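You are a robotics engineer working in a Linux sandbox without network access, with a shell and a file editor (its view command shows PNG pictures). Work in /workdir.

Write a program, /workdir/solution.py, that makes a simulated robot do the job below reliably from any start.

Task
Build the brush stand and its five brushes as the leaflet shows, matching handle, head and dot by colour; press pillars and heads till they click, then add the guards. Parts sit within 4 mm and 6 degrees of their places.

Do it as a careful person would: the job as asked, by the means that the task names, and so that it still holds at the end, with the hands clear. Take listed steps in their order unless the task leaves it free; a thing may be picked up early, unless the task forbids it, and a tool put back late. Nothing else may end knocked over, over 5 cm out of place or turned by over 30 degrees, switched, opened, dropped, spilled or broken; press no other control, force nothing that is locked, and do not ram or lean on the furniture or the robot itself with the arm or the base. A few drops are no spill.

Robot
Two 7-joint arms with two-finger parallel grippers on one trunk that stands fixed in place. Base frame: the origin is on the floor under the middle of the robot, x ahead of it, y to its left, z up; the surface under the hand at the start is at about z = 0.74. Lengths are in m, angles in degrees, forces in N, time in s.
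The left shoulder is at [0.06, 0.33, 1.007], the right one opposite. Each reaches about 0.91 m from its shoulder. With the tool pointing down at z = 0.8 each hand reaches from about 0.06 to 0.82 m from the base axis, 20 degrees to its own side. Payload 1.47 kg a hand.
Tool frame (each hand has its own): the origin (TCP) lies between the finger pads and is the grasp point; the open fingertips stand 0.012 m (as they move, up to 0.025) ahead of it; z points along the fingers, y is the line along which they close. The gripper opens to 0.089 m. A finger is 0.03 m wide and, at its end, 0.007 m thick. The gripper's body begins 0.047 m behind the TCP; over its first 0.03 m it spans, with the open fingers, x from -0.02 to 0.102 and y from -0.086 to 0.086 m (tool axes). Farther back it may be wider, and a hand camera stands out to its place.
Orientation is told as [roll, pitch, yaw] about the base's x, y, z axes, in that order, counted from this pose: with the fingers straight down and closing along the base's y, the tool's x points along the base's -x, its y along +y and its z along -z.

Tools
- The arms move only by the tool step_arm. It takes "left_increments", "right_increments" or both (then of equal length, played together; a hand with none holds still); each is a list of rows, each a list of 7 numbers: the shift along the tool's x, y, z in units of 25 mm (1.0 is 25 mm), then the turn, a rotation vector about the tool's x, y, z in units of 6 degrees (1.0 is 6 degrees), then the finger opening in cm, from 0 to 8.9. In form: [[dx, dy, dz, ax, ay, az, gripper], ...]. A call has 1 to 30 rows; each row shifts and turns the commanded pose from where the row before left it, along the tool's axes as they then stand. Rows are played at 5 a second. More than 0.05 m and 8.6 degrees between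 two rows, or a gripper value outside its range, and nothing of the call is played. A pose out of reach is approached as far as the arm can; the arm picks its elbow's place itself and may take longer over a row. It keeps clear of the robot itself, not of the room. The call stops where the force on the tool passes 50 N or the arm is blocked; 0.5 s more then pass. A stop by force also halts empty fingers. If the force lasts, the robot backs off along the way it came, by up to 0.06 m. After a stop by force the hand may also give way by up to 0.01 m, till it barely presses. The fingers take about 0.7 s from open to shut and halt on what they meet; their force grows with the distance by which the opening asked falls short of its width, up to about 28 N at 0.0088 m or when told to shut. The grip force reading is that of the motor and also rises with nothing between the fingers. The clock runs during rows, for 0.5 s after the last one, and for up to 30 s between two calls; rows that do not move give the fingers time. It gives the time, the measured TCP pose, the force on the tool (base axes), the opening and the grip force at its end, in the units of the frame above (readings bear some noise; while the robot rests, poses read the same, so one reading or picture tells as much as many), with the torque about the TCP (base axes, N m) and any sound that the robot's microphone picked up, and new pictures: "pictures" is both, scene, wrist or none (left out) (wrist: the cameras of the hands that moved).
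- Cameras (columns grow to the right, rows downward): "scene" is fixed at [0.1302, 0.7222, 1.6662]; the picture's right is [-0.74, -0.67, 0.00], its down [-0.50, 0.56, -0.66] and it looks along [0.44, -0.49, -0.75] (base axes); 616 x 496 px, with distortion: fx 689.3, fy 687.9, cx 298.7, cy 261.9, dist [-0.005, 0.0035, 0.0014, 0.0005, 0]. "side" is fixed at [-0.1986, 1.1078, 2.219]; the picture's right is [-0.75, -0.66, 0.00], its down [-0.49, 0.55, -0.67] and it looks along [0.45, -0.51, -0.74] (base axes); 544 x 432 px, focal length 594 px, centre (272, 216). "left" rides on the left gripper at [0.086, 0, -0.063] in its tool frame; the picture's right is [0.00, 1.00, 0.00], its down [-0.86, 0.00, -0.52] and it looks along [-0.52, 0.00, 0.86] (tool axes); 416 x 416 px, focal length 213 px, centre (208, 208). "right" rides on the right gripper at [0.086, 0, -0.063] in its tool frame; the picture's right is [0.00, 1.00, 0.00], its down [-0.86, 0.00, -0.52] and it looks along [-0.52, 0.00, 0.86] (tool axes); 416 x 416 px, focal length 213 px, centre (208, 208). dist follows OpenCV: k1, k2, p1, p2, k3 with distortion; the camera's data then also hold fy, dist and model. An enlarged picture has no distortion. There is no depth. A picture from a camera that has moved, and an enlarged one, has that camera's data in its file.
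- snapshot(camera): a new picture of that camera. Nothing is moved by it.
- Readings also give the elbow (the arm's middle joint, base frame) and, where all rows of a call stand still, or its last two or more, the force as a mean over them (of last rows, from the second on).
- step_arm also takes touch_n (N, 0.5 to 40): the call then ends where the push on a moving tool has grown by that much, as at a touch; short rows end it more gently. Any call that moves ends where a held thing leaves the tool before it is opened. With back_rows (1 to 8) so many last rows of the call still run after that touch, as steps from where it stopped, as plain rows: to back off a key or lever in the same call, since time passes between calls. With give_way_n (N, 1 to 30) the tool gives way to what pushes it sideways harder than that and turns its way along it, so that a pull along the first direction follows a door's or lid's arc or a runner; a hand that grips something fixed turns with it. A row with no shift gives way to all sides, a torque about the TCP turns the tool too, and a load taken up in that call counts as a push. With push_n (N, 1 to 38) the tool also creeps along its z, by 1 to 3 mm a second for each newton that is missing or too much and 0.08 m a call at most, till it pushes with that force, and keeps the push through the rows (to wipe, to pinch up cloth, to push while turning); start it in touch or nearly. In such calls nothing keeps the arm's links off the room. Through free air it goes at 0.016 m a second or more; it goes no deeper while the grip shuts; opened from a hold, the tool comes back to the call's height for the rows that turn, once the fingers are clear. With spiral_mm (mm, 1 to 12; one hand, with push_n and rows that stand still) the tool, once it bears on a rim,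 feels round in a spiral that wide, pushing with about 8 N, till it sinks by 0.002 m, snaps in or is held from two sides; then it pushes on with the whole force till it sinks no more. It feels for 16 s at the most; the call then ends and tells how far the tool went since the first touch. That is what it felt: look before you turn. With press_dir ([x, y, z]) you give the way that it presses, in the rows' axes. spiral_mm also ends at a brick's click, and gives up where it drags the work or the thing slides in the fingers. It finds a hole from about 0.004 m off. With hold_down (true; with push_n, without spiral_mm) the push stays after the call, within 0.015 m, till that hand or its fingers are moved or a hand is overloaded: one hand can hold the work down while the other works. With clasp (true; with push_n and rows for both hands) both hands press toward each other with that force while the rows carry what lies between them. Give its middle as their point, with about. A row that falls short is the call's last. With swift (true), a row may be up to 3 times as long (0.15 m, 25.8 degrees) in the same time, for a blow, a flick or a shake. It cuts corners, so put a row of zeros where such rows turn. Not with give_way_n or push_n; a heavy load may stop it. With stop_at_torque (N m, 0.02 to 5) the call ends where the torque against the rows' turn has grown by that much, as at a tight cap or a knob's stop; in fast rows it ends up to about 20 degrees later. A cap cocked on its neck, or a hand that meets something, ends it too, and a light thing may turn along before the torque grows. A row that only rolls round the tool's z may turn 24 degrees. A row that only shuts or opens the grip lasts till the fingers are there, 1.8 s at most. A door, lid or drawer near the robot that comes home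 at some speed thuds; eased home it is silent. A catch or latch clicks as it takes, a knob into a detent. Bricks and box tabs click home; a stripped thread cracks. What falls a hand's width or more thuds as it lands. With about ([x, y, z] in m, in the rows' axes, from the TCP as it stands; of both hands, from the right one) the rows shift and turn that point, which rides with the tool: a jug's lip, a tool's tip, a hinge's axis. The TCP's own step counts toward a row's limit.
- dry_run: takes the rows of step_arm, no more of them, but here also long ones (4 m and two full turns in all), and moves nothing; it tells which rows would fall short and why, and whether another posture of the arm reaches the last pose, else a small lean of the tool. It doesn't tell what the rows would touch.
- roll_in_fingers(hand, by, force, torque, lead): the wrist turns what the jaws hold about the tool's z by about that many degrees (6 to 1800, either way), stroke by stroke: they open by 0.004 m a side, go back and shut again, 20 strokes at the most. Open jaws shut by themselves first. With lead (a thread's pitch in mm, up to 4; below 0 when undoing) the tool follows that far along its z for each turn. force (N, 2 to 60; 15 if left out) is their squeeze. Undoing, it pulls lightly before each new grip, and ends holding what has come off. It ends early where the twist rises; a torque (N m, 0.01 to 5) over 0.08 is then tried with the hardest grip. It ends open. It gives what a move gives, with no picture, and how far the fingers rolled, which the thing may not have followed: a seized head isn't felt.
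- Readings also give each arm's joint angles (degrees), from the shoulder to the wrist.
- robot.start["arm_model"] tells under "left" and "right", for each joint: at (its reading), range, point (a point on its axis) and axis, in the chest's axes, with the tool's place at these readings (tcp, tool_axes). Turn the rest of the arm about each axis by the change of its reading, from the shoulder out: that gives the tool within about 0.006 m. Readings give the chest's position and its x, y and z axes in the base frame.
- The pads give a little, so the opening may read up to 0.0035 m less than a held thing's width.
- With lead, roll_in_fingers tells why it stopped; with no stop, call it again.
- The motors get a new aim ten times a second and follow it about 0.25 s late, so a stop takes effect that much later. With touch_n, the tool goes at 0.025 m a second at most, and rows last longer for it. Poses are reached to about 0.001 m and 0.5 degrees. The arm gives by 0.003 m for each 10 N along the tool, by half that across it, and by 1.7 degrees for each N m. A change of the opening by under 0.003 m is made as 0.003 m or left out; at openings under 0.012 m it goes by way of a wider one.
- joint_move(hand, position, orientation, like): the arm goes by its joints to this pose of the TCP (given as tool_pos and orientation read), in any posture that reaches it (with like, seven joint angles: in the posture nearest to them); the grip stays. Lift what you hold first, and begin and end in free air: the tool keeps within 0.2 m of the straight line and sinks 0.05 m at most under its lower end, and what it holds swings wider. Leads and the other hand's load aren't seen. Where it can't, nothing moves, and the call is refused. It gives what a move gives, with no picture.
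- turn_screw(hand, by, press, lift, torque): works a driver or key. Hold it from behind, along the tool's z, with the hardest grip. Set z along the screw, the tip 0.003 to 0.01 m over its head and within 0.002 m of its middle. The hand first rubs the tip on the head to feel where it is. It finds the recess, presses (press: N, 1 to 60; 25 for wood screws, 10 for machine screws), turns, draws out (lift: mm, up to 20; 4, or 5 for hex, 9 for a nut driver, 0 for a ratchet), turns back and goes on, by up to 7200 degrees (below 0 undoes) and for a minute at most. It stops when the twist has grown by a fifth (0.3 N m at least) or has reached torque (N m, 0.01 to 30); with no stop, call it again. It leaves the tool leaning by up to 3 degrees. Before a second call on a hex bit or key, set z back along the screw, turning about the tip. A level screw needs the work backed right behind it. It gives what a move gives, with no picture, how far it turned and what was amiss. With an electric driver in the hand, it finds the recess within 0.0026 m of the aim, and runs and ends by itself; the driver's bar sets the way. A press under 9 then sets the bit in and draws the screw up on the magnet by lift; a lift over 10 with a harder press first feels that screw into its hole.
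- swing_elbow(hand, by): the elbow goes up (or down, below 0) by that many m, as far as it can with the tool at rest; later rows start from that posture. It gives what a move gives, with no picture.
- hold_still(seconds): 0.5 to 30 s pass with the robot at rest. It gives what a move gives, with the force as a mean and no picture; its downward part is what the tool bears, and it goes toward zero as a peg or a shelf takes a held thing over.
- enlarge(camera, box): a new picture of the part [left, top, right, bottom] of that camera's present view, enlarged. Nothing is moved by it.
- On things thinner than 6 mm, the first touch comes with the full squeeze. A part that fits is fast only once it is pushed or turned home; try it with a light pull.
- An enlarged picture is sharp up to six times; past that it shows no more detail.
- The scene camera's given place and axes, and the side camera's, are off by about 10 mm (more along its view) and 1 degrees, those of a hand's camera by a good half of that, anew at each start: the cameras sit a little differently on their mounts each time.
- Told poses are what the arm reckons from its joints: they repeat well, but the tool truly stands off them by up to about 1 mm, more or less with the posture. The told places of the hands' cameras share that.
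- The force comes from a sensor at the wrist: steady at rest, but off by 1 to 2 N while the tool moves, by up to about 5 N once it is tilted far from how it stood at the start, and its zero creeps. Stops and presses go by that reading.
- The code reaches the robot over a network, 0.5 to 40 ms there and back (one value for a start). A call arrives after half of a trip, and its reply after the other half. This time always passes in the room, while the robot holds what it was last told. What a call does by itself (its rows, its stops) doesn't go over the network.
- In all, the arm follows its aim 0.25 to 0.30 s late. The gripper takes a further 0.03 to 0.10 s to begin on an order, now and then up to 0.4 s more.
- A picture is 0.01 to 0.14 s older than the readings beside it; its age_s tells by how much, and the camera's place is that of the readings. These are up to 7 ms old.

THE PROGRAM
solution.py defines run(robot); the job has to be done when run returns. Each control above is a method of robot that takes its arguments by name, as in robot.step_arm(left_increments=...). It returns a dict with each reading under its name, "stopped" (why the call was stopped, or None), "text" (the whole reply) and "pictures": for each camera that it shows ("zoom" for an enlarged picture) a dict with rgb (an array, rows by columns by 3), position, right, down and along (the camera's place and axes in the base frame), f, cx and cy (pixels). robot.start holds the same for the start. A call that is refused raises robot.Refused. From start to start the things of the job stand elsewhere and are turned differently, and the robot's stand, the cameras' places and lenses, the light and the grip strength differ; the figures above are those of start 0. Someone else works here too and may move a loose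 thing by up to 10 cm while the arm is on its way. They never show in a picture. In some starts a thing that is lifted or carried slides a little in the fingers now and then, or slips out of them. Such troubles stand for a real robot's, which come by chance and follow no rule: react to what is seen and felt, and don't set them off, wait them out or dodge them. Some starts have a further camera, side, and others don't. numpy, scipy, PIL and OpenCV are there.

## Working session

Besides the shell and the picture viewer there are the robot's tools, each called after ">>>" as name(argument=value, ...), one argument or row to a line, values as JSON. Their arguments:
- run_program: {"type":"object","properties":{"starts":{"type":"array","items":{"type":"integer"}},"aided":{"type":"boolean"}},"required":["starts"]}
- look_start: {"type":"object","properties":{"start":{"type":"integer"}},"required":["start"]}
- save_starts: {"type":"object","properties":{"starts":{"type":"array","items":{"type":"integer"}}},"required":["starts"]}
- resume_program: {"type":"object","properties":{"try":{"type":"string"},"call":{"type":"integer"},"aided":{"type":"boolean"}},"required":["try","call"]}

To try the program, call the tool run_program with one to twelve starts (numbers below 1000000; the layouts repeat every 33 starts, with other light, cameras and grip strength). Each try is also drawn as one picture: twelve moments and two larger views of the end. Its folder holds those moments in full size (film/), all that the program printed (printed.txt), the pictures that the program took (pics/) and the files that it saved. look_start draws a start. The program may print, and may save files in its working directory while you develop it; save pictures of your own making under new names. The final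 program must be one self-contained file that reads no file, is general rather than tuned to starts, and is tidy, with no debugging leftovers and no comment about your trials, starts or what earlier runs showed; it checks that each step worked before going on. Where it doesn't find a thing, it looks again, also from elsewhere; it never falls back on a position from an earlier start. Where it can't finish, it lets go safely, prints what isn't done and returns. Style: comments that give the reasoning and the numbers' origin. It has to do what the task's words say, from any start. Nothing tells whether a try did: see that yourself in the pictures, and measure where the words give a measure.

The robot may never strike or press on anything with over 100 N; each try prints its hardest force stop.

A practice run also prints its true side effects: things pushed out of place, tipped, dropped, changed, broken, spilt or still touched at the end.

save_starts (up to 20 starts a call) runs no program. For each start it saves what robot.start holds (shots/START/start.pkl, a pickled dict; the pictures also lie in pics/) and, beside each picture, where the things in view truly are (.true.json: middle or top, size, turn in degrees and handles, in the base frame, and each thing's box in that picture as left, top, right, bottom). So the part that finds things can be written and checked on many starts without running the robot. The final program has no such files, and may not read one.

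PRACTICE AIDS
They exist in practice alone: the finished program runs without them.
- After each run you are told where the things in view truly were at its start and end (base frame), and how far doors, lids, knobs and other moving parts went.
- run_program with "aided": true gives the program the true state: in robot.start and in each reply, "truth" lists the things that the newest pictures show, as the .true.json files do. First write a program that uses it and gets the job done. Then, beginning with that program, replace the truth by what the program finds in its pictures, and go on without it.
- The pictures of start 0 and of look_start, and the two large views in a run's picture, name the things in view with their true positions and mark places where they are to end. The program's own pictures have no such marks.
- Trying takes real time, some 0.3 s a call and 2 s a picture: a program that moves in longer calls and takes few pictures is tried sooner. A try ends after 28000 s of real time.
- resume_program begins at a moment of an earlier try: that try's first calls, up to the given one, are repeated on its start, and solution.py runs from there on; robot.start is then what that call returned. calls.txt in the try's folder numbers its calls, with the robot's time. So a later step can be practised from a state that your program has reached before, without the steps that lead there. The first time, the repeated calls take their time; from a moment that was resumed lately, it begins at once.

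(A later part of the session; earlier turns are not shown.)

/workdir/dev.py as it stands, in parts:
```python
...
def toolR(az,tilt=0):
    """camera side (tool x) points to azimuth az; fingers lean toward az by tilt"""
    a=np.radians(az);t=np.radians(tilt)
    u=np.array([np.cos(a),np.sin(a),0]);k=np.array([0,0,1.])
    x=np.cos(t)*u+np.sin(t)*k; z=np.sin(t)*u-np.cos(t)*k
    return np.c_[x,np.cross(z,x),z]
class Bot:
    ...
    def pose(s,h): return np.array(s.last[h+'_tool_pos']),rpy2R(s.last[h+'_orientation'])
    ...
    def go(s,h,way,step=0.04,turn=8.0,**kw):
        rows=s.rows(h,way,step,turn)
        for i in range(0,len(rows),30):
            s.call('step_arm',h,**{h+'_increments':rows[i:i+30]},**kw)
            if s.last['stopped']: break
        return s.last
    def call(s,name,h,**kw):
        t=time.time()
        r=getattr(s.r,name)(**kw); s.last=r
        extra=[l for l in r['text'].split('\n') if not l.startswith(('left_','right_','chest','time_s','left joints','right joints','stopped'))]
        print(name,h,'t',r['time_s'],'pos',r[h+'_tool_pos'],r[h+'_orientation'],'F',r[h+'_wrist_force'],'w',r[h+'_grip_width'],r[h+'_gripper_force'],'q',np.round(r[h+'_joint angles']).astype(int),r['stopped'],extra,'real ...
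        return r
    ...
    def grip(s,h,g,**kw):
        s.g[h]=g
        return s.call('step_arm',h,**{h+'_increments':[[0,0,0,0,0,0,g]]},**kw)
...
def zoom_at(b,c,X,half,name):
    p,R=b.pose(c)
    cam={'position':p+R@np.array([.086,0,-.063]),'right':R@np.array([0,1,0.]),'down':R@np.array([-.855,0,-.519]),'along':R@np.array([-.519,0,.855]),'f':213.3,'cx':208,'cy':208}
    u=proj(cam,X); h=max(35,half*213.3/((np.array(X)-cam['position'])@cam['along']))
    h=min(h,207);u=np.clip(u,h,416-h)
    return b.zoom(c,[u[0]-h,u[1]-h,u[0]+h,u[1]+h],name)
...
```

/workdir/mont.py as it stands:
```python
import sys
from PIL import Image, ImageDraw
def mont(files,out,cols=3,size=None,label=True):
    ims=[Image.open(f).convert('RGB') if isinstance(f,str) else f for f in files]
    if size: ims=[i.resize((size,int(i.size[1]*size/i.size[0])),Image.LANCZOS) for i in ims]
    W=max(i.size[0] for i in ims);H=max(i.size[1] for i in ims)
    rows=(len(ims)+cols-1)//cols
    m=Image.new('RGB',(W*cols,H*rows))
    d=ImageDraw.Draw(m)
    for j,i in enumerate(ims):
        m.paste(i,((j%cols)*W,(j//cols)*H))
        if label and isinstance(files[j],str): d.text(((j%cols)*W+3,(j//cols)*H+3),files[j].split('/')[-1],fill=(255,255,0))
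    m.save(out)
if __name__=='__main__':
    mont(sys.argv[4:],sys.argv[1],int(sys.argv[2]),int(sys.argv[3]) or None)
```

>>> run_program(
  starts=[29],
  aided=true,
)

```text
start 29: the program ran to its end; ended at 68 s after 39 calls; force stops 0; side effects: none; picture: runs/009_start29/film.png
truly, at the start (base frame, m): brush stand base middle [0.699, 0.072, 0.752], turned -147.0 degrees; holder plate middle [0.843, 0.376, 0.756], turned -88.0 degrees; pink brush handle middle [0.695, 0.37, 0.788], turned -88.0 degrees; clear brush guard middle [0.751, -0.138, 0.764], turned -83.0 degrees; teal brush handle middle [0.698, 0.266, 0.788], turned -88.0 degrees; clear brush guard middle [0.757, -0.19, 0.764], turned -83.0 degrees; yellow brush handle middle [0.691, 0.474, 0.788], turned -88.0 degrees; clear brush guard middle [0.763, -0.242, 0.764], turned -83.0 degrees; purple brush handle middle [0.697, 0.318, 0.788], turned -88.0 degrees; clear brush guard middle [0.768, -0.293, 0.764], turned -83.0 degrees; orange brush handle middle [0.693, 0.422, 0.788], turned -88.0 degrees; clear brush guard middle [0.774, -0.345, 0.764], turned -83.0 degrees; stand pillar middle [0.765, 0.413, 0.766], turned -88.0 degrees; stand pillar middle [0.768, 0.333, 0.766], turned -88.0 degrees; pink blending brush head middle [0.679, -0.304, 0.767], turned -83.0 degrees; teal flat top brush head middle [0.661, -0.149, 0.762], turned -83.0 degrees
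truly, at the end (base frame, m): brush stand base middle [0.655, 0.059, 0.752], turned -100.0 degrees; holder plate middle [0.843, 0.376, 0.756], turned -88.0 degrees; pink brush handle middle [0.695, 0.37, 0.788], turned -88.0 degrees; clear brush guard middle [0.751, -0.138, 0.764], turned -83.0 degrees; teal brush handle middle [0.698, 0.266, 0.788], turned -88.0 degrees; clear brush guard middle [0.757, -0.19, 0.764], turned -83.0 degrees; yellow brush handle middle [0.691, 0.474, 0.788], turned -88.0 degrees; clear brush guard middle [0.763, -0.242, 0.764], turned -83.0 degrees; purple brush handle middle [0.697, 0.318, 0.788], turned -88.0 degrees; clear brush guard middle [0.768, -0.293, 0.764], turned -83.0 degrees; orange brush handle middle [0.693, 0.422, 0.788], turned -88.0 degrees; clear brush guard middle [0.774, -0.345, 0.764], turned -83.0 degrees; stand pillar middle [0.765, 0.413, 0.766], turned -88.0 degrees; stand pillar middle [0.768, 0.333, 0.766], turned -88.0 degrees; pink blending brush head middle [0.679, -0.304, 0.767], turned -83.0 degrees; teal flat top brush head middle [0.661, -0.149, 0.762], turned -83.0 degrees
0.2, -0.1, -5.8] w 0.0601 27.9 q [ 16  59  25  67 -16  50 -43] None [] real 4.3
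step_arm right t 40.4 pos [0.6554, 0.0599, 0.7669] [0.1, 11.8, -100.0] F [0.3, 0.1, -4.6] w 0.0601 28.1 q [ 16  60  25  66 -16  50 -43] stopped in row 9 (right hand): the force on the tool changed by as much as was asked; the commanded pose now lies on the row's line, as far along as the tool got [] real 2.9
step_arm right t 42.0 pos [0.6549, 0.0594, 0.7661] [0.1, 11.8, -100.1] F [0.1, -0.1, 0.4] w 0.0801 0.2 q [ 16  60  25  66 -16  50 -43] None [] real 1.0
step_arm right t 46.4 pos [0.4531, -0.3009, 0.9991] [-0.1, 0.0, -179.7] F [0.0, 0.1, 0.1] w 0.0801 0.0 q [-10 -16  13 128   4  68   0] None [] real 2.2
[[-0.03354755  0.96067612  0.27563736]
 [ 0.99939083  0.0348995   0.        ]
 [-0.0096196   0.27546944 -0.9612617 ]]
every row is in reach
step_arm left t 50.7 pos [0.8326, 0.3761, 0.7949] [16.0, -0.6, -88.1] F [0.2, 0.1, -0.2] w 0.0416 0.1 q [  2  66 -12  48  14  51  83] None [] real 2.2
step_arm left t 53.8 pos [0.8377, 0.3756, 0.7743] [15.9, -0.6, -88.1] F [-0.2, 0.1, 0.6] w 0.0416 0.3 q [  1  71 -11  43  14  51  83] stopped in row 12 (left hand): the force on the tool changed by as much as was asked; the commanded pose now lies on the row's line, as far along as the tool got [] real 3.0
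step_arm left t 55.6 pos [0.8372, 0.3752, 0.7743] [16.0, -0.6, -88.1] F [0.0, 0.4, 1.0] w 0.0323 27.5 q [  1  70 -11  44  14  51  83] None [] real 2.9
step_arm left t 59.3 pos [0.7001, 0.3757, 0.8996] [15.9, -0.6, -88.1] F [0.2, 0.2, -0.3] w 0.0323 28.0 q [  9  27 -15  98  12  40  80] None [] real 3.9
[{'name': 'holder plate', 'centre': [0.705, 0.376, 0.881], 'size': [0.222, 0.032, 0.006], 'yaw': -88.0, 'tilt': 0, 'foot_top_z': [0.878, 0.884]}]
step_arm left t 62.6 pos [0.8383, 0.3761, 0.7798] [15.9, -0.6, -88.1] F [0.5, 0.3, -0.7] w 0.0323 27.9 q [  1  70 -12  43  15  52  83] None [] real 3.3
step_arm left t 64.4 pos [0.8377, 0.3761, 0.7742] [15.9, -0.6, -88.1] F [0.1, 0.0, 0.2] w 0.0323 28.1 q [  1  71 -12  43  15  51  83] stopped in row 5 (left hand): the force on the tool changed by as much as was asked; the commanded pose now lies on the row's line, as far along as the tool got [] real 2.2
step_arm left t 66.1 pos [0.8373, 0.3765, 0.7743] [16.0, -0.6, -88.1] F [0.7, -0.5, 1.3] w 0.042 0.0 q [  1  70 -12  44  15  51  83] None [] real 4.9
step_arm left t 67.6 pos [0.8039, 0.376, 0.8899] [16.0, -0.6, -88.1] F [0.2, 0.0, 0.0] w 0.0425 0.0 q [  4  50 -13  61  14  54  82] None [] real 2.0
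```

```bash
cd /workdir/runs/009_start29; sed 's/step_arm right//; s/q \[[^]]*\]//; s/(right hand).*got//; s/real.*//' printed.txt | cut -c1-130 | sed -n 3,21p;  python3 ../../mont.py ../../tmp/a.png 5 370 b_lift.png pl_at.png pl_grip.png pl_lift.png s.png
```

```text
 t 9.6 pos [0.6302, -0.0394, 0.7764] [0.0, 0.1, 179.9] F [0.0, 0.0, -0.1] w 0.0 22.6  None [] 
 t 13.0 pos [0.6302, -0.0397, 0.7647] [-0.1, 0.1, 179.9] F [-0.2, -0.2, 0.5] w 0.0 22.3  stopped in row 15  [] 
 t 14.1 pos [0.6295, -0.0398, 0.7749] [0.0, 0.1, 179.9] F [-0.5, 0.0, -0.4] w 0.0147 0.1  None [] 
 t 17.0 pos [0.6301, -0.0399, 0.7656] [-0.1, 0.1, 179.9] F [0.2, 0.0, 0.3] w 0.0147 0.1  stopped in row 12  [] 
 t 18.1 pos [0.6304, -0.0403, 0.7744] [-0.1, -0.2, -179.6] F [-0.2, -0.4, -0.6] w 0.0319 0.2  None [] 
 t 20.0 pos [0.6309, -0.0406, 0.77] [-0.1, -0.2, -179.6] F [0.2, -0.6, 0.1] w 0.0319 0.0  stopped in row 7  [] 
 t 20.9 pos [0.6296, -0.0378, 0.7794] [-0.4, 0.1, -180.0] F [-2.0, 0.2, 5.2] w 0.0451 1.2  None [] 
 t 22.0 pos [0.6295, -0.0377, 0.7796] [-0.5, 0.1, -180.0] F [-0.4, -0.1, 1.2] w 0.0449 0.5  stopped in row 3  [] 
 t 22.9 pos [0.6309, -0.0407, 0.7775] [0.4, 0.2, 179.8] F [0.4, -0.1, 3.9] w 0.0605 1.1  None [] 
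 t 24.0 pos [0.6305, -0.0412, 0.7776] [0.2, 0.2, 179.7] F [0.6, -0.4, 1.1] w 0.0601 0.1  stopped in row 3  [] 
 t 25.7 pos [0.6297, -0.0392, 0.7762] [0.5, -0.2, -179.8] F [0.0, 0.0, 0.1] w 0.0748 0.0  None [] 
 t 27.0 pos [0.6298, -0.0395, 0.774] [0.4, -0.2, -179.8] F [0.0, -0.1, 0.0] w 0.0748 0.0  stopped in row 4  [] 
 t 28.3 pos [0.6292, -0.0412, 0.8991] [-0.3, -0.2, 179.7] F [0.0, -0.2, -0.3] w 0.0801 0.0  None [] 
 t 30.6 pos [0.6992, 0.0721, 0.7999] [0.3, 12.1, -146.9] F [-0.1, 0.0, -0.8] w 0.0801 0.0  None [] 
 t 31.9 pos [0.6996, 0.0726, 0.7673] [-0.2, 12.1, -147.0] F [-0.1, -0.1, 0.2] w 0.0801 0.1  None [] 
 t 33.1 pos [0.6994, 0.0731, 0.7667] [-0.3, 12.0, -147.1] F [-2.5, 0.8, 0.4] w 0.0601 27.5  None [] 
 t 34.0 pos [0.6994, 0.0707, 0.7735] [0.2, 12.0, -147.0] F [0.0, -0.1, -5.8] w 0.0601 28.1  None [] 
hold_still right t 35.0 pos [0.6988, 0.0714, 0.7751] [0.2, 12.1, -147.0] F [0.1, -0.1, -6.0] w 0.0601 27.6  None [] 
 t 38.1 pos [0.6552, 0.0591, 0.7763] [0.1, 11.8, -100.0] F [0.2, -0.1, -5.8] w 0.0601 27.9  None [] 
```

View /workdir/tmp/a.png

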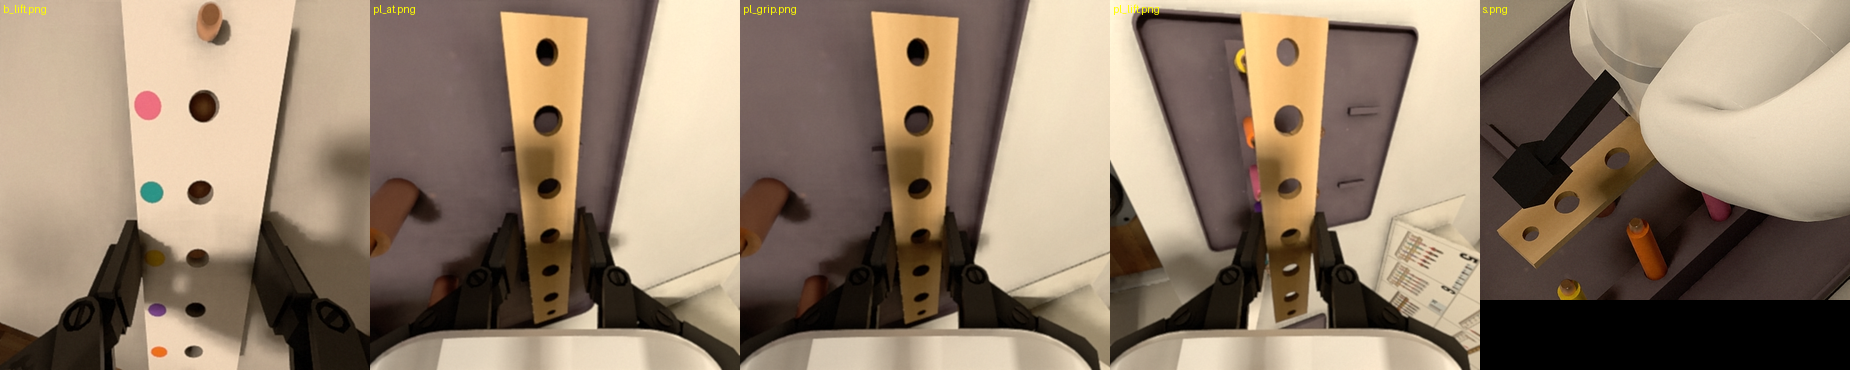

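```bash
cd /workdir; awk '$2>209 && $2<214' runs/008_start2/calls.txt; cat > solution.py <<'EOF'
import sys,os
sys.path.insert(0,'/workdir')
from dev import *
def press(b,h,dz=0.0008,n=22):
    p0,R=b.pose(h)
    for i in range(n):
        p,Q=b.pose(h); F=np.array(b.last[h+'_wrist_force'])
        d=np.array([*(p0-p)[:2]*0.8+F[:2]*0.0001,-dz])
        r=b.call('step_arm',h,**{h+'_increments':[[*(Q.T@d/.025),0,0,0,b.g[h]]]})
        if 'heard' in r['text']: break
def run(robot):
    b=Bot(robot);h='right';b.g[h]=0
    press(b,h)
    c=np.array([.537,.0235]); a=np.radians(-107); u=np.array([np.cos(a),np.sin(a)])
    t0=np.array([.561,-.197]); d=(np.array([.573,-.353])-t0)/3
    slot={0:1,1:3,2:4,3:0,4:2}
    b.grip(h,3.0)
    for i,mode in ((2,'tilt'),(3,'dir'),(4,'give')):
        R=toolR(0,20 if mode=='tilt' else 0)
        off=np.array([-0.0085+0.007,0,0.771+0.003]) if mode=='tilt' else np.array([0,0,0.771])
        x,y=t0+i*d; t=c+u*0.037*(slot[i]-2)
        b.go(h,[([*b.pose(h)[0][:2],0.92],None,3.6),([x,y,0.92],R,None),(off+[x,y,0.03],R,None)])
        b.go(h,[(off+[x,y,0],R,None)],step=0.02)
        b.grip(h,0)
        b.go(h,[(off+[x,y,0.15],R,None),(off+[*t,0.15],R,None),(off+[*t,0.1],R,None)])
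        zoom_at(b,h,[*t,0.84],0.04,f'e{i}_over')
        b.go(h,[(off+[*t,0.08],R,None)],step=0.003,touch_n=3)
        if mode=='tilt': press(b,h,0.0012)
        for f in (8,14,20,26,30):
            if mode=='tilt': break
            rad=t-[.06,-.33]; rad/=np.linalg.norm(rad)
            kw={'press_dir':list(R.T@np.array([*(-0.5*rad),-1]))} if mode=='dir' else {'give_way_n':1}
            try: r=b.call('step_arm',h,right_increments=[[0,0,0,0,0,0,0]]*4,push_n=f,**kw)
            except robot.Refused as e: print(e); break
            if 'heard' in r['text']: break
        zoom_at(b,h,[*t,0.84],0.04,f'e{i}_press')
        b.grip(h,3.0)
    b.go(h,[([*t,0.92],R,None)])
EOF
```

```text
170 209.6 s step_arm
171 209.6 s enlarge
172 211.6 s step_arm
173 213.0 s step_arm
```

>>> resume_program(
  try="runs/008_start2",
  call=172,
  aided=true,
)

```text
start 2: the program ran to its end; ended at 293 s after 70 calls; force stops 0; side effects: none; picture: runs/010_start2/film.png
truly, at the start (base frame, m): brush stand base middle [0.537, 0.024, 0.752], turned -107.0 degrees; holder plate middle [0.761, 0.33, 0.756], turned -95.0 degrees; pink brush handle middle [0.614, 0.342, 0.788], turned -95.0 degrees; clear brush guard middle [0.65, -0.19, 0.764], turned -85.0 degrees; teal brush handle middle [0.605, 0.239, 0.788], turned -95.0 degrees; clear brush guard middle [0.655, -0.242, 0.764], turned -85.0 degrees; yellow brush handle middle [0.623, 0.446, 0.788], turned -95.0 degrees; clear brush guard middle [0.659, -0.294, 0.764], turned -85.0 degrees; purple brush handle middle [0.609, 0.291, 0.788], turned -95.0 degrees; clear brush guard middle [0.663, -0.346, 0.764], turned -85.0 degrees; orange brush handle middle [0.618, 0.394, 0.788], turned -95.0 degrees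; clear brush guard middle [0.667, -0.397, 0.764], turned -85.0 degrees; stand pillar middle [0.689, 0.376, 0.766], turned -95.0 degrees; stand pillar middle [0.682, 0.296, 0.766], turned -95.0 degrees; pink blending brush head middle [0.573, -0.353, 0.767], turned -85.0 degrees; teal flat top brush head middle [0.561, -0.197, 0.762], turned -85.0 degrees
truly, at the end (base frame, m): brush stand base middle [0.537, 0.023, 0.752], turned -107.0 degrees; holder plate middle [0.537, 0.023, 0.795], turned -107.0 degrees; pink brush handle middle [0.558, 0.093, 0.792], turned -98.0 degrees; clear brush guard middle [0.65, -0.19, 0.764], turned -85.0 degrees; teal brush handle middle [0.547, 0.059, 0.792], turned -98.0 degrees; clear brush guard middle [0.654, -0.242, 0.764], turned -85.0 degrees; yellow brush handle middle [0.538, 0.023, 0.792], turned -93.0 degrees; clear brush guard middle [0.658, -0.294, 0.764], turned -85.0 degrees; purple brush handle middle [0.526, -0.013, 0.792], turned -95.0 degrees; clear brush guard middle [0.663, -0.346, 0.764], turned -85.0 degrees; orange brush handle middle [0.515, -0.048, 0.792], turned -95.0 degrees; clear brush guard middle [0.667, -0.398, 0.764], turned -85.0 degrees; stand pillar middle [0.566, 0.118, 0.779], turned -98.0 degrees; stand pillar middle [0.508, -0.073, 0.779], turned -97.0 degrees; pink blending brush head middle [0.559, 0.094, 0.851], turned -87.0 degrees; teal flat top brush head middle [0.547, 0.061, 0.846], turned -87.0 degrees
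.1, -180.0] F [-0.4, -0.3, 7.7] w 0.0219 27.6 q [ 31  42  14  75 -10  64  46] None [] real 4.7
step_arm right t 268.0 pos [0.555, 0.0924, 0.8589] [-0.6, 0.5, 180.0] F [0.0, -0.5, 12.9] w 0.0219 28.2 q [ 31  42  14  76 -10  62  46] None [] real 4.5
step_arm right t 269.4 pos [0.5537, 0.0914, 0.8551] [-0.9, 0.9, 180.0] F [2.8, 1.7, 15.8] w 0.0219 28.1 q [ 31  41  14  78 -10  61  46] None ['heard: snap'] real 4.3
step_arm right t 271.0 pos [0.5538, 0.0917, 0.8553] [-0.9, 1.0, -180.0] F [-0.2, 0.2, 2.0] w 0.03 0.0 q [ 31  41  13  78 -10  61  46] None [] real 3.9
step_arm right t 275.3 pos [0.57, -0.4104, 0.7926] [0.9, -1.3, 179.9] F [0.0, -0.3, 0.2] w 0.0359 0.1 q [ -7  24  -1 116  -1  41  -8] None [] real 5.5
step_arm right t 276.3 pos [0.5775, -0.405, 0.7717] [0.1, -0.1, 179.9] F [-0.4, -0.3, 0.8] w 0.0359 0.0 q [ -8  27  -1 116   0  37  -8] None [] real 0.8
step_arm right t 277.5 pos [0.5777, -0.405, 0.7718] [0.1, -0.1, 179.9] F [-0.5, -0.2, 0.4] w 0.0219 27.8 q [ -8  27  -1 116   0  37  -8] None [] real 2.0
step_arm right t 281.5 pos [0.5363, 0.0243, 0.8703] [0.0, 0.3, 180.0] F [-0.2, -0.3, 0.3] w 0.0219 27.9 q [25 30 14 94 -8 57 42] None [] real 6.5
step_arm right t 283.1 pos [0.5371, 0.0241, 0.8634] [0.0, 0.2, 180.0] F [-0.1, -0.5, 1.1] w 0.0219 27.8 q [25 30 14 94 -9 56 42] stopped in row 5 (right hand): the force on the tool changed by as much as was asked; the commanded pose now lies on the row's line, as far along as the tool got [] real 4.7
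step_arm right t 284.5 pos [0.5378, 0.0242, 0.8623] [-0.2, 0.3, 180.0] F [0.4, -0.5, 6.9] w 0.0219 27.5 q [25 30 14 94 -8 56 42] None [] real 4.3
step_arm right t 285.9 pos [0.5394, 0.0252, 0.8617] [-0.4, 0.6, 180.0] F [-0.6, -1.0, 12.9] w 0.0219 27.9 q [25 30 14 94 -9 56 42] None [] real 3.0
step_arm right t 287.3 pos [0.5401, 0.0251, 0.861] [-0.5, 0.9, 179.9] F [-0.9, -1.8, 19.4] w 0.0219 27.6 q [25 30 14 95 -9 55 42] None [] real 3.7
step_arm right t 288.7 pos [0.5404, 0.0255, 0.8585] [-0.7, 1.1, 179.9] F [-1.0, -1.5, 22.6] w 0.0219 27.9 q [25 30 14 95 -9 54 42] None [] real 4.4
step_arm right t 290.1 pos [0.5411, 0.025, 0.8533] [-1.1, 1.3, 179.9] F [-1.4, -2.0, 26.8] w 0.0216 27.6 q [25 31 14 96 -9 53 42] None [] real 4.3
step_arm right t 292.1 pos [0.5407, 0.0243, 0.8538] [-1.1, 1.3, 179.9] F [-0.3, -1.3, 0.0] w 0.0305 0.1 q [25 30 14 96 -9 53 42] None [] real 5.7
step_arm right t 293.2 pos [0.5328, 0.0223, 0.8983] [1.1, -1.3, 180.0] F [0.0, -0.5, -0.1] w 0.0305 0.1 q [25 28 14 90 -8 64 41] None [] real 1.9
```

```bash
cd /workdir/runs/010_start2; sed 's/step_arm right//; s/q \[[^]]*\]//; s/(right hand).*got//; s/real.*//' printed.txt | cut -c1-130
```

```text
 t 212.4 pos [0.5273, -0.0119, 0.8617] [0.1, 0.0, -179.9] F [0.0, -0.3, 0.4] w 0.0219 27.9  None [] 
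 t 213.2 pos [0.5275, -0.0118, 0.8617] [0.1, 0.1, -179.9] F [0.0, -0.3, 2.0] w 0.0219 27.8  None [] 
 t 214.0 pos [0.5269, -0.0119, 0.8616] [0.0, 0.1, -179.9] F [0.0, -0.3, 3.8] w 0.0219 27.5  None [] 
 t 214.8 pos [0.5274, -0.0122, 0.8614] [0.0, 0.2, -179.9] F [0.1, -0.2, 5.0] w 0.0219 28.0  None [] 
 t 215.6 pos [0.5271, -0.0115, 0.8613] [0.0, 0.2, -179.9] F [-0.2, -0.1, 4.7] w 0.0219 27.7  None [] 
 t 216.4 pos [0.5277, -0.0117, 0.8611] [0.0, 0.2, -179.9] F [0.1, -0.2, 6.1] w 0.0219 27.9  None [] 
 t 217.2 pos [0.5272, -0.0124, 0.8607] [-0.1, 0.3, -179.9] F [0.1, -0.1, 6.7] w 0.0219 27.7  None [] 
 t 218.0 pos [0.5273, -0.0121, 0.8606] [-0.1, 0.3, -179.9] F [0.1, 0.1, 7.2] w 0.0219 27.9  None [] 
 t 218.8 pos [0.5278, -0.0114, 0.8607] [-0.1, 0.4, -179.9] F [0.0, 0.0, 8.7] w 0.0219 28.6  None [] 
 t 219.6 pos [0.5281, -0.0113, 0.8606] [-0.2, 0.5, -179.9] F [-0.2, 0.1, 9.6] w 0.0219 27.9  None [] 
 t 220.3 pos [0.5273, -0.0119, 0.8605] [-0.2, 0.5, -179.9] F [0.0, 0.0, 9.8] w 0.0219 27.5  None [] 
 t 221.2 pos [0.5277, -0.0125, 0.8603] [-0.3, 0.6, -179.9] F [-0.1, -0.2, 10.8] w 0.0219 28.1  None [] 
 t 221.9 pos [0.5276, -0.0112, 0.86] [-0.3, 0.7, -179.9] F [0.1, -0.2, 12.2] w 0.0219 27.9  None [] 
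 t 222.7 pos [0.527, -0.012, 0.8602] [-0.3, 0.7, -179.9] F [-0.2, 0.0, 12.4] w 0.0219 27.5  None [] 
 t 223.5 pos [0.5272, -0.0118, 0.8602] [-0.3, 0.7, -179.9] F [-0.3, -0.2, 13.7] w 0.0219 27.8  None [] 
 t 224.3 pos [0.5276, -0.0114, 0.86] [-0.4, 0.8, -179.9] F [-0.2, 0.0, 14.7] w 0.0219 27.7  None [] 
 t 225.1 pos [0.5277, -0.0119, 0.86] [-0.4, 0.8, -179.9] F [-0.2, 0.0, 15.1] w 0.0219 27.9  None [] 
 t 225.9 pos [0.5271, -0.0119, 0.8599] [-0.4, 0.9, -179.9] F [-0.3, 0.0, 16.5] w 0.0219 28.8  None [] 
 t 226.7 pos [0.5275, -0.012, 0.8595] [-0.5, 0.9, -179.9] F [0.0, -0.1, 17.2] w 0.0219 28.0  None [] 
 t 227.5 pos [0.5275, -0.0116, 0.8586] [-0.5, 1.0, -179.9] F [0.1, -0.3, 17.7] w 0.0219 27.3  None [] 
 t 228.3 pos [0.5266, -0.0123, 0.8586] [-0.5, 0.9, -179.9] F [0.1, -0.4, 17.7] w 0.0219 27.7  None [] 
 t 229.1 pos [0.5277, -0.0122, 0.8588] [-0.5, 1.0, -179.9] F [0.2, -0.1, 18.7] w 0.0219 27.8  None [] 
 t 230.9 pos [0.5268, -0.0127, 0.8589] [-0.5, 1.0, -179.9] F [0.0, -0.3, 0.1] w 0.03 0.1  None [] 
 t 234.1 pos [0.5618, -0.304, 0.7911] [0.6, 19.0, 179.8] F [-0.6, 0.1, 0.0] w 0.0359 0.1  None [] 
 t 235.1 pos [0.5676, -0.3009, 0.7737] [-0.1, 20.1, -180.0] F [-0.4, -0.4, 0.0] w 0.0359 0.0  None [] 
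 t 236.1 pos [0.5676, -0.3009, 0.7738] [-0.1, 20.1, -180.0] F [-0.4, -0.1, 0.2] w 0.0219 28.3  None [] 
 t 239.3 pos [0.5137, -0.0472, 0.8735] [-0.1, 20.1, -179.9] F [-0.3, -0.2, 0.0] w 0.0219 27.8  None [] 
 t 241.2 pos [0.5146, -0.0475, 0.8644] [-0.1, 20.1, 180.0] F [-0.3, -0.3, -0.3] w 0.0219 28.0  stopped in row 6  [] 
 t 242.0 pos [0.5138, -0.0468, 0.8638] [-0.1, 20.1, -180.0] F [-0.5, -0.5, 1.0] w 0.0219 28.7  None [] 
 t 242.8 pos [0.5145, -0.0479, 0.8636] [-0.2, 20.2, 180.0] F [-0.6, -0.2, 3.7] w 0.0219 27.6  None [] 
 t 243.6 pos [0.5153, -0.0474, 0.8636] [-0.2, 20.3, 180.0] F [-0.6, -0.4, 5.1] w 0.0219 28.0  None [] 
 t 244.4 pos [0.5142, -0.0469, 0.8637] [-0.2, 20.4, 180.0] F [-0.4, -0.4, 6.1] w 0.0219 27.6  None [] 
 t 245.2 pos [0.5151, -0.0469, 0.8635] [-0.3, 20.4, 180.0] F [-0.4, -0.2, 7.3] w 0.0219 27.8  None [] 
 t 246.0 pos [0.5148, -0.0476, 0.8633] [-0.3, 20.5, 179.9] F [-0.2, -0.3, 8.6] w 0.0219 27.9  None [] 
 t 246.8 pos [0.515, -0.0477, 0.8631] [-0.4, 20.6, 179.9] F [-0.4, -0.5, 10.1] w 0.0219 28.1  None [] 
 t 247.6 pos [0.5145, -0.0472, 0.8624] [-0.4, 20.6, 179.9] F [-0.3, -0.1, 10.8] w 0.0219 28.0  None [] 
 t 248.4 pos [0.5149, -0.0469, 0.8622] [-0.5, 20.7, 179.9] F [-0.1, -0.2, 11.3] w 0.0219 28.2  None [] 
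 t 249.2 pos [0.515, -0.047, 0.8619] [-0.5, 20.7, 179.8] F [-0.5, -0.1, 12.6] w 0.0219 28.5  None [] 
 t 249.9 pos [0.5143, -0.0476, 0.8616] [-0.6, 20.8, 179.8] F [-0.4, -0.2, 13.4] w 0.0219 27.8  None [] 
 t 250.7 pos [0.5148, -0.0474, 0.8611] [-0.6, 20.9, 179.8] F [-0.5, -0.5, 14.6] w 0.0219 27.8  None [] 
 t 251.5 pos [0.5152, -0.0471, 0.8608] [-0.7, 21.0, 179.8] F [-0.4, -0.2, 16.0] w 0.0219 27.6  None [] 
 t 252.3 pos [0.5141, -0.0484, 0.8576] [-0.5, 20.8, 179.9] F [-0.5, -0.4, 14.2] w 0.0219 27.7  None ['heard: snap'] 
 t 253.9 pos [0.5138, -0.0484, 0.8577] [-0.5, 20.7, 179.9] F [-0.3, -0.1, 0.0] w 0.03 0.0  None [] 
 t 257.1 pos [0.5699, -0.356, 0.7924] [0.5, -1.0, -179.9] F [-0.5, 0.0, -0.3] w 0.0359 0.0  None [] 
 t 258.1 pos [0.573, -0.3522, 0.7714] [0.1, 0.1, -179.9] F [-0.2, -0.7, 0.7] w 0.0359 0.1  None [] 
 t 259.1 pos [0.5725, -0.3533, 0.7711] [0.1, 0.1, 179.6] F [-0.2, -0.4, 0.7] w 0.0219 27.8  None [] 
 t 263.3 pos [0.557, 0.0954, 0.8732] [-0.3, 0.5, -179.5] F [-0.4, -0.1, 0.2] w 0.0219 27.3  None [] 
 t 265.2 pos [0.5583, 0.0942, 0.8615] [0.0, -0.3, 180.0] F [-0.2, -0.4, 0.4] w 0.0219 27.5  stopped in row 7  [] 
 t 266.6 pos [0.5558, 0.0929, 0.8607] [-0.3, 0.1, -180.0] F [-0.4, -0.3, 7.7] w 0.0219 27.6  None [] 
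 t 268.0 pos [0.555, 0.0924, 0.8589] [-0.6, 0.5, 180.0] F [0.0, -0.5, 12.9] w 0.0219 28.2  None [] 
 t 269.4 pos [0.5537, 0.0914, 0.8551] [-0.9, 0.9, 180.0] F [2.8, 1.7, 15.8] w 0.0219 28.1  None ['heard: snap'] 
 t 271.0 pos [0.5538, 0.0917, 0.8553] [-0.9, 1.0, -180.0] F [-0.2, 0.2, 2.0] w 0.03 0.0  None [] 
 t 275.3 pos [0.57, -0.4104, 0.7926] [0.9, -1.3, 179.9] F [0.0, -0.3, 0.2] w 0.0359 0.1  None [] 
 t 276.3 pos [0.5775, -0.405, 0.7717] [0.1, -0.1, 179.9] F [-0.4, -0.3, 0.8] w 0.0359 0.0  None [] 
 t 277.5 pos [0.5777, -0.405, 0.7718] [0.1, -0.1, 179.9] F [-0.5, -0.2, 0.4] w 0.0219 27.8  None [] 
 t 281.5 pos [0.5363, 0.0243, 0.8703] [0.0, 0.3, 180.0] F [-0.2, -0.3, 0.3] w 0.0219 27.9  None [] 
 t 283.1 pos [0.5371, 0.0241, 0.8634] [0.0, 0.2, 180.0] F [-0.1, -0.5, 1.1] w 0.0219 27.8  stopped in row 5  [] 
 t 284.5 pos [0.5378, 0.0242, 0.8623] [-0.2, 0.3, 180.0] F [0.4, -0.5, 6.9] w 0.0219 27.5  None [] 
 t 285.9 pos [0.5394, 0.0252, 0.8617] [-0.4, 0.6, 180.0] F [-0.6, -1.0, 12.9] w 0.0219 27.9  None [] 
 t 287.3 pos [0.5401, 0.0251, 0.861] [-0.5, 0.9, 179.9] F [-0.9, -1.8, 19.4] w 0.0219 27.6  None [] 
 t 288.7 pos [0.5404, 0.0255, 0.8585] [-0.7, 1.1, 179.9] F [-1.0, -1.5, 22.6] w 0.0219 27.9  None [] 
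 t 290.1 pos [0.5411, 0.025, 0.8533] [-1.1, 1.3, 179.9] F [-1.4, -2.0, 26.8] w 0.0216 27.6  None [] 
 t 292.1 pos [0.5407, 0.0243, 0.8538] [-1.1, 1.3, 179.9] F [-0.3, -1.3, 0.0] w 0.0305 0.1  None [] 
 t 293.2 pos [0.5328, 0.0223, 0.8983] [1.1, -1.3, 180.0] F [0.0, -0.5, -0.1] w 0.0305 0.1  None [] 
```

```bash
cd /workdir; cat > solution.py <<'EOF'
import sys,os
sys.path.insert(0,'/workdir')
from dev import *
def press(b,h,dz=0.003,n=14):
    p0,R=b.pose(h); tot=np.zeros(6)
    rad=p0[:2]-[.06,-.33]; rad/=np.linalg.norm(rad)
    for i in range(n):
        p,Q=b.pose(h); F=np.array(b.last[h+'_wrist_force'])
        d=np.array([*((p0-p)[:2]*0.6+F[:2]*0.0001-rad*dz*0.18),-dz])
        rv=np.degrees(Rot.from_matrix(Q.T@R).as_rotvec())*0.6/6
        row=np.r_[Q.T@d/.025,rv]; tot+=row
        r=b.call('step_arm',h,**{h+'_increments':[[*row,b.g[h]]]})
        if 'heard' in r['text'] or r[h+'_wrist_force'][2]>38: break
    k=1-0.005/(dz*(i+1))
    b.call('step_arm',h,**{h+'_increments':[[*(-tot*k/2),b.g[h]]]*2})
def run(robot):
    b=Bot(robot);h='right'
    c=np.array([.537,.0235]); a=np.radians(-107); u=np.array([np.cos(a),np.sin(a)])
    t0=np.array([.561,-.197]); d=(np.array([.573,-.353])-t0)/3
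    slot={0:1,1:3,2:4,3:0,4:2}
    for i,tilt in ((4,0),(1,20),(0,20),(2,0)):
        R=toolR(0,tilt); Rt=toolR(60,tilt)
        off=np.array([-0.0085,0,0.781]) if tilt else np.array([0,0,0.7795])
        offt=Rt@R.T@(off-[0,0,.744])+[0,0,.744]
        x,y=t0+i*d; t=c+u*0.037*(slot[i]-2)
        b.go(h,[([*b.pose(h)[0][:2],0.92],None,3.0),([x,y,0.92],R,None),(off+[x,y,0.04],R,None)])
        b.go(h,[(off+[x,y,0],R,None)],step=0.02)
        b.grip(h,0)
        zoom_at(b,h,[x,y,0.755],0.04,f'e{i}_grip')
        b.go(h,[(off+[x,y,0.15],R,None),(offt+[*t,0.15],Rt,None),(offt+[*t,0.1],Rt,None)])
        zoom_at(b,h,[*t,0.84],0.04,f'e{i}_over')
        b.go(h,[(offt+[*t,0.08],Rt,None)],step=0.003,touch_n=3)
        press(b,h)
        zoom_at(b,h,[*t,0.84],0.04,f'e{i}_press')
        b.grip(h,3.0)
    b.go(h,[([*t,0.92],Rt,None)])
EOF
```

```text
(no output)
```

>>> resume_program(
  try="runs/007_start2",
  call=150,
)

```text
start 2: the program ran to its end; ended at 263 s after 76 calls; force stops 1, the hardest at 50 N; side effects: none; picture: runs/011_start2/film.png
truly, at the start (base frame, m): brush stand base middle [0.537, 0.024, 0.752], turned -107.0 degrees; holder plate middle [0.761, 0.33, 0.756], turned -95.0 degrees; pink brush handle middle [0.614, 0.342, 0.788], turned -95.0 degrees; clear brush guard middle [0.65, -0.19, 0.764], turned -85.0 degrees; teal brush handle middle [0.605, 0.239, 0.788], turned -95.0 degrees; clear brush guard middle [0.655, -0.242, 0.764], turned -85.0 degrees; yellow brush handle middle [0.623, 0.446, 0.788], turned -95.0 degrees; clear brush guard middle [0.659, -0.294, 0.764], turned -85.0 degrees; purple brush handle middle [0.609, 0.291, 0.788], turned -95.0 degrees; clear brush guard middle [0.663, -0.346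, 0.764], turned -85.0 degrees; orange brush handle middle [0.618, 0.394, 0.788], turned -95.0 degrees; clear brush guard middle [0.667, -0.397, 0.764], turned -85.0 degrees; stand pillar middle [0.689, 0.376, 0.766], turned -95.0 degrees; stand pillar middle [0.682, 0.296, 0.766], turned -95.0 degrees; pink blending brush head middle [0.573, -0.353, 0.767], turned -85.0 degrees; teal flat top brush head middle [0.561, -0.197, 0.762], turned -85.0 degrees
truly, at the end (base frame, m): brush stand base middle [0.537, 0.023, 0.752], turned -107.0 degrees; holder plate middle [0.537, 0.023, 0.795], turned -107.0 degrees; pink brush handle middle [0.558, 0.094, 0.792], turned -96.0 degrees; clear brush guard middle [0.65, -0.19, 0.764], turned -86.0 degrees; teal brush handle middle [0.547, 0.059, 0.792], turned -93.0 degrees; clear brush guard middle [0.654, -0.242, 0.764], turned -86.0 degrees; yellow brush handle middle [0.538, 0.023, 0.8], turned -88.0 degrees; clear brush guard middle [0.658, -0.294, 0.764], turned -86.0 degrees; purple brush handle middle [0.526, -0.012, 0.792], turned -93.0 degrees; clear brush guard middle [0.663, -0.346, 0.764], turned -86.0 degrees; orange brush handle middle [0.515, -0.047, 0.792], turned -93.0 degrees; clear brush guard middle [0.667, -0.397, 0.764], turned -86.0 degrees; stand pillar middle [0.566, 0.119, 0.779], turned -98.0 degrees; stand pillar middle [0.508, -0.072, 0.779], turned -97.0 degrees; pink blending brush head middle [0.573, -0.353, 0.767], turned -86.0 degrees; teal flat top brush head middle [0.547, 0.059, 0.846], turned -23.0 degrees
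0 N'] real 0.9
step_arm right t 250.1 pos [0.5685, -0.3, 0.7791] [-0.1, -0.1, 179.7] F [0.1, -0.4, 0.2] w 0.0159 27.6 q [  3  24   1 119   0  37   4] None ['stops so far: 1, the hardest at 50 N'] real 1.2
step_arm right t 253.7 pos [0.5137, -0.0475, 0.8797] [0.1, 0.1, -119.8] F [-0.4, 0.0, 0.4] w 0.0159 28.0 q [ 17  18  16 110  -6  53 -24] None ['stops so far: 1, the hardest at 50 N'] real 5.3
step_arm right t 255.6 pos [0.515, -0.0479, 0.8698] [0.1, 0.0, -119.8] F [-0.2, -0.4, -0.4] w 0.0159 28.2 q [ 17  19  16 110  -7  52 -24] stopped in row 6 (right hand): the force on the tool changed by as much as was asked; the commanded pose now lies on the row's line, as far along as the tool got ['stops so far: 1, the hardest at 50 N'] real 3.9
step_arm right t 256.3 pos [0.5153, -0.0478, 0.8692] [0.2, 0.2, -119.8] F [-0.1, -0.3, 3.0] w 0.0159 27.8 q [ 17  19  16 110  -7  51 -24] None ['stops so far: 1, the hardest at 50 N'] real 1.4
step_arm right t 257.1 pos [0.5155, -0.0475, 0.869] [0.3, 0.4, -119.8] F [-0.2, -0.3, 6.8] w 0.0159 27.5 q [ 17  19  16 110  -7  51 -24] None ['stops so far: 1, the hardest at 50 N'] real 1.7
step_arm right t 257.9 pos [0.5154, -0.0474, 0.8683] [0.2, 0.3, -119.8] F [-0.2, -0.3, 10.2] w 0.0159 27.9 q [ 17  19  16 110  -7  51 -24] None ['stops so far: 1, the hardest at 50 N'] real 1.8
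step_arm right t 258.7 pos [0.5149, -0.0483, 0.8673] [0.3, 0.4, -119.8] F [0.0, -0.4, 12.6] w 0.0159 28.1 q [ 17  19  16 110  -7  51 -24] None ['stops so far: 1, the hardest at 50 N'] real 1.9
step_arm right t 259.5 pos [0.5159, -0.0476, 0.8666] [0.0, 0.1, -119.8] F [0.2, -0.4, 15.8] w 0.0159 27.9 q [ 17  20  16 110  -7  52 -24] None ['stops so far: 1, the hardest at 50 N'] real 1.9
step_arm right t 260.3 pos [0.5138, -0.0484, 0.8628] [0.0, 0.0, -119.8] F [0.2, -0.1, 14.8] w 0.0159 27.9 q [ 17  20  16 110  -7  51 -24] None ['heard: snap', 'stops so far: 1, the hardest at 50 N'] real 1.9
step_arm right t 261.3 pos [0.5133, -0.0489, 0.8649] [0.0, -0.1, -119.8] F [-0.2, -0.1, 0.4] w 0.0159 27.9 q [ 17  19  16 110  -7  51 -24] None ['stops so far: 1, the hardest at 50 N'] real 2.8
step_arm right t 262.5 pos [0.5133, -0.0486, 0.8651] [0.0, -0.1, -119.8] F [0.0, -0.2, 0.2] w 0.0297 0.1 q [ 17  19  16 110  -7  51 -24] None ['stops so far: 1, the hardest at 50 N'] real 2.7
step_arm right t 263.5 pos [0.5153, -0.0474, 0.9193] [0.0, -0.1, -119.8] F [-0.4, -0.2, -0.3] w 0.0297 0.1 q [ 16  16  17 106  -5  59 -25] None ['stops so far: 1, the hardest at 50 N'] real 0.9
```

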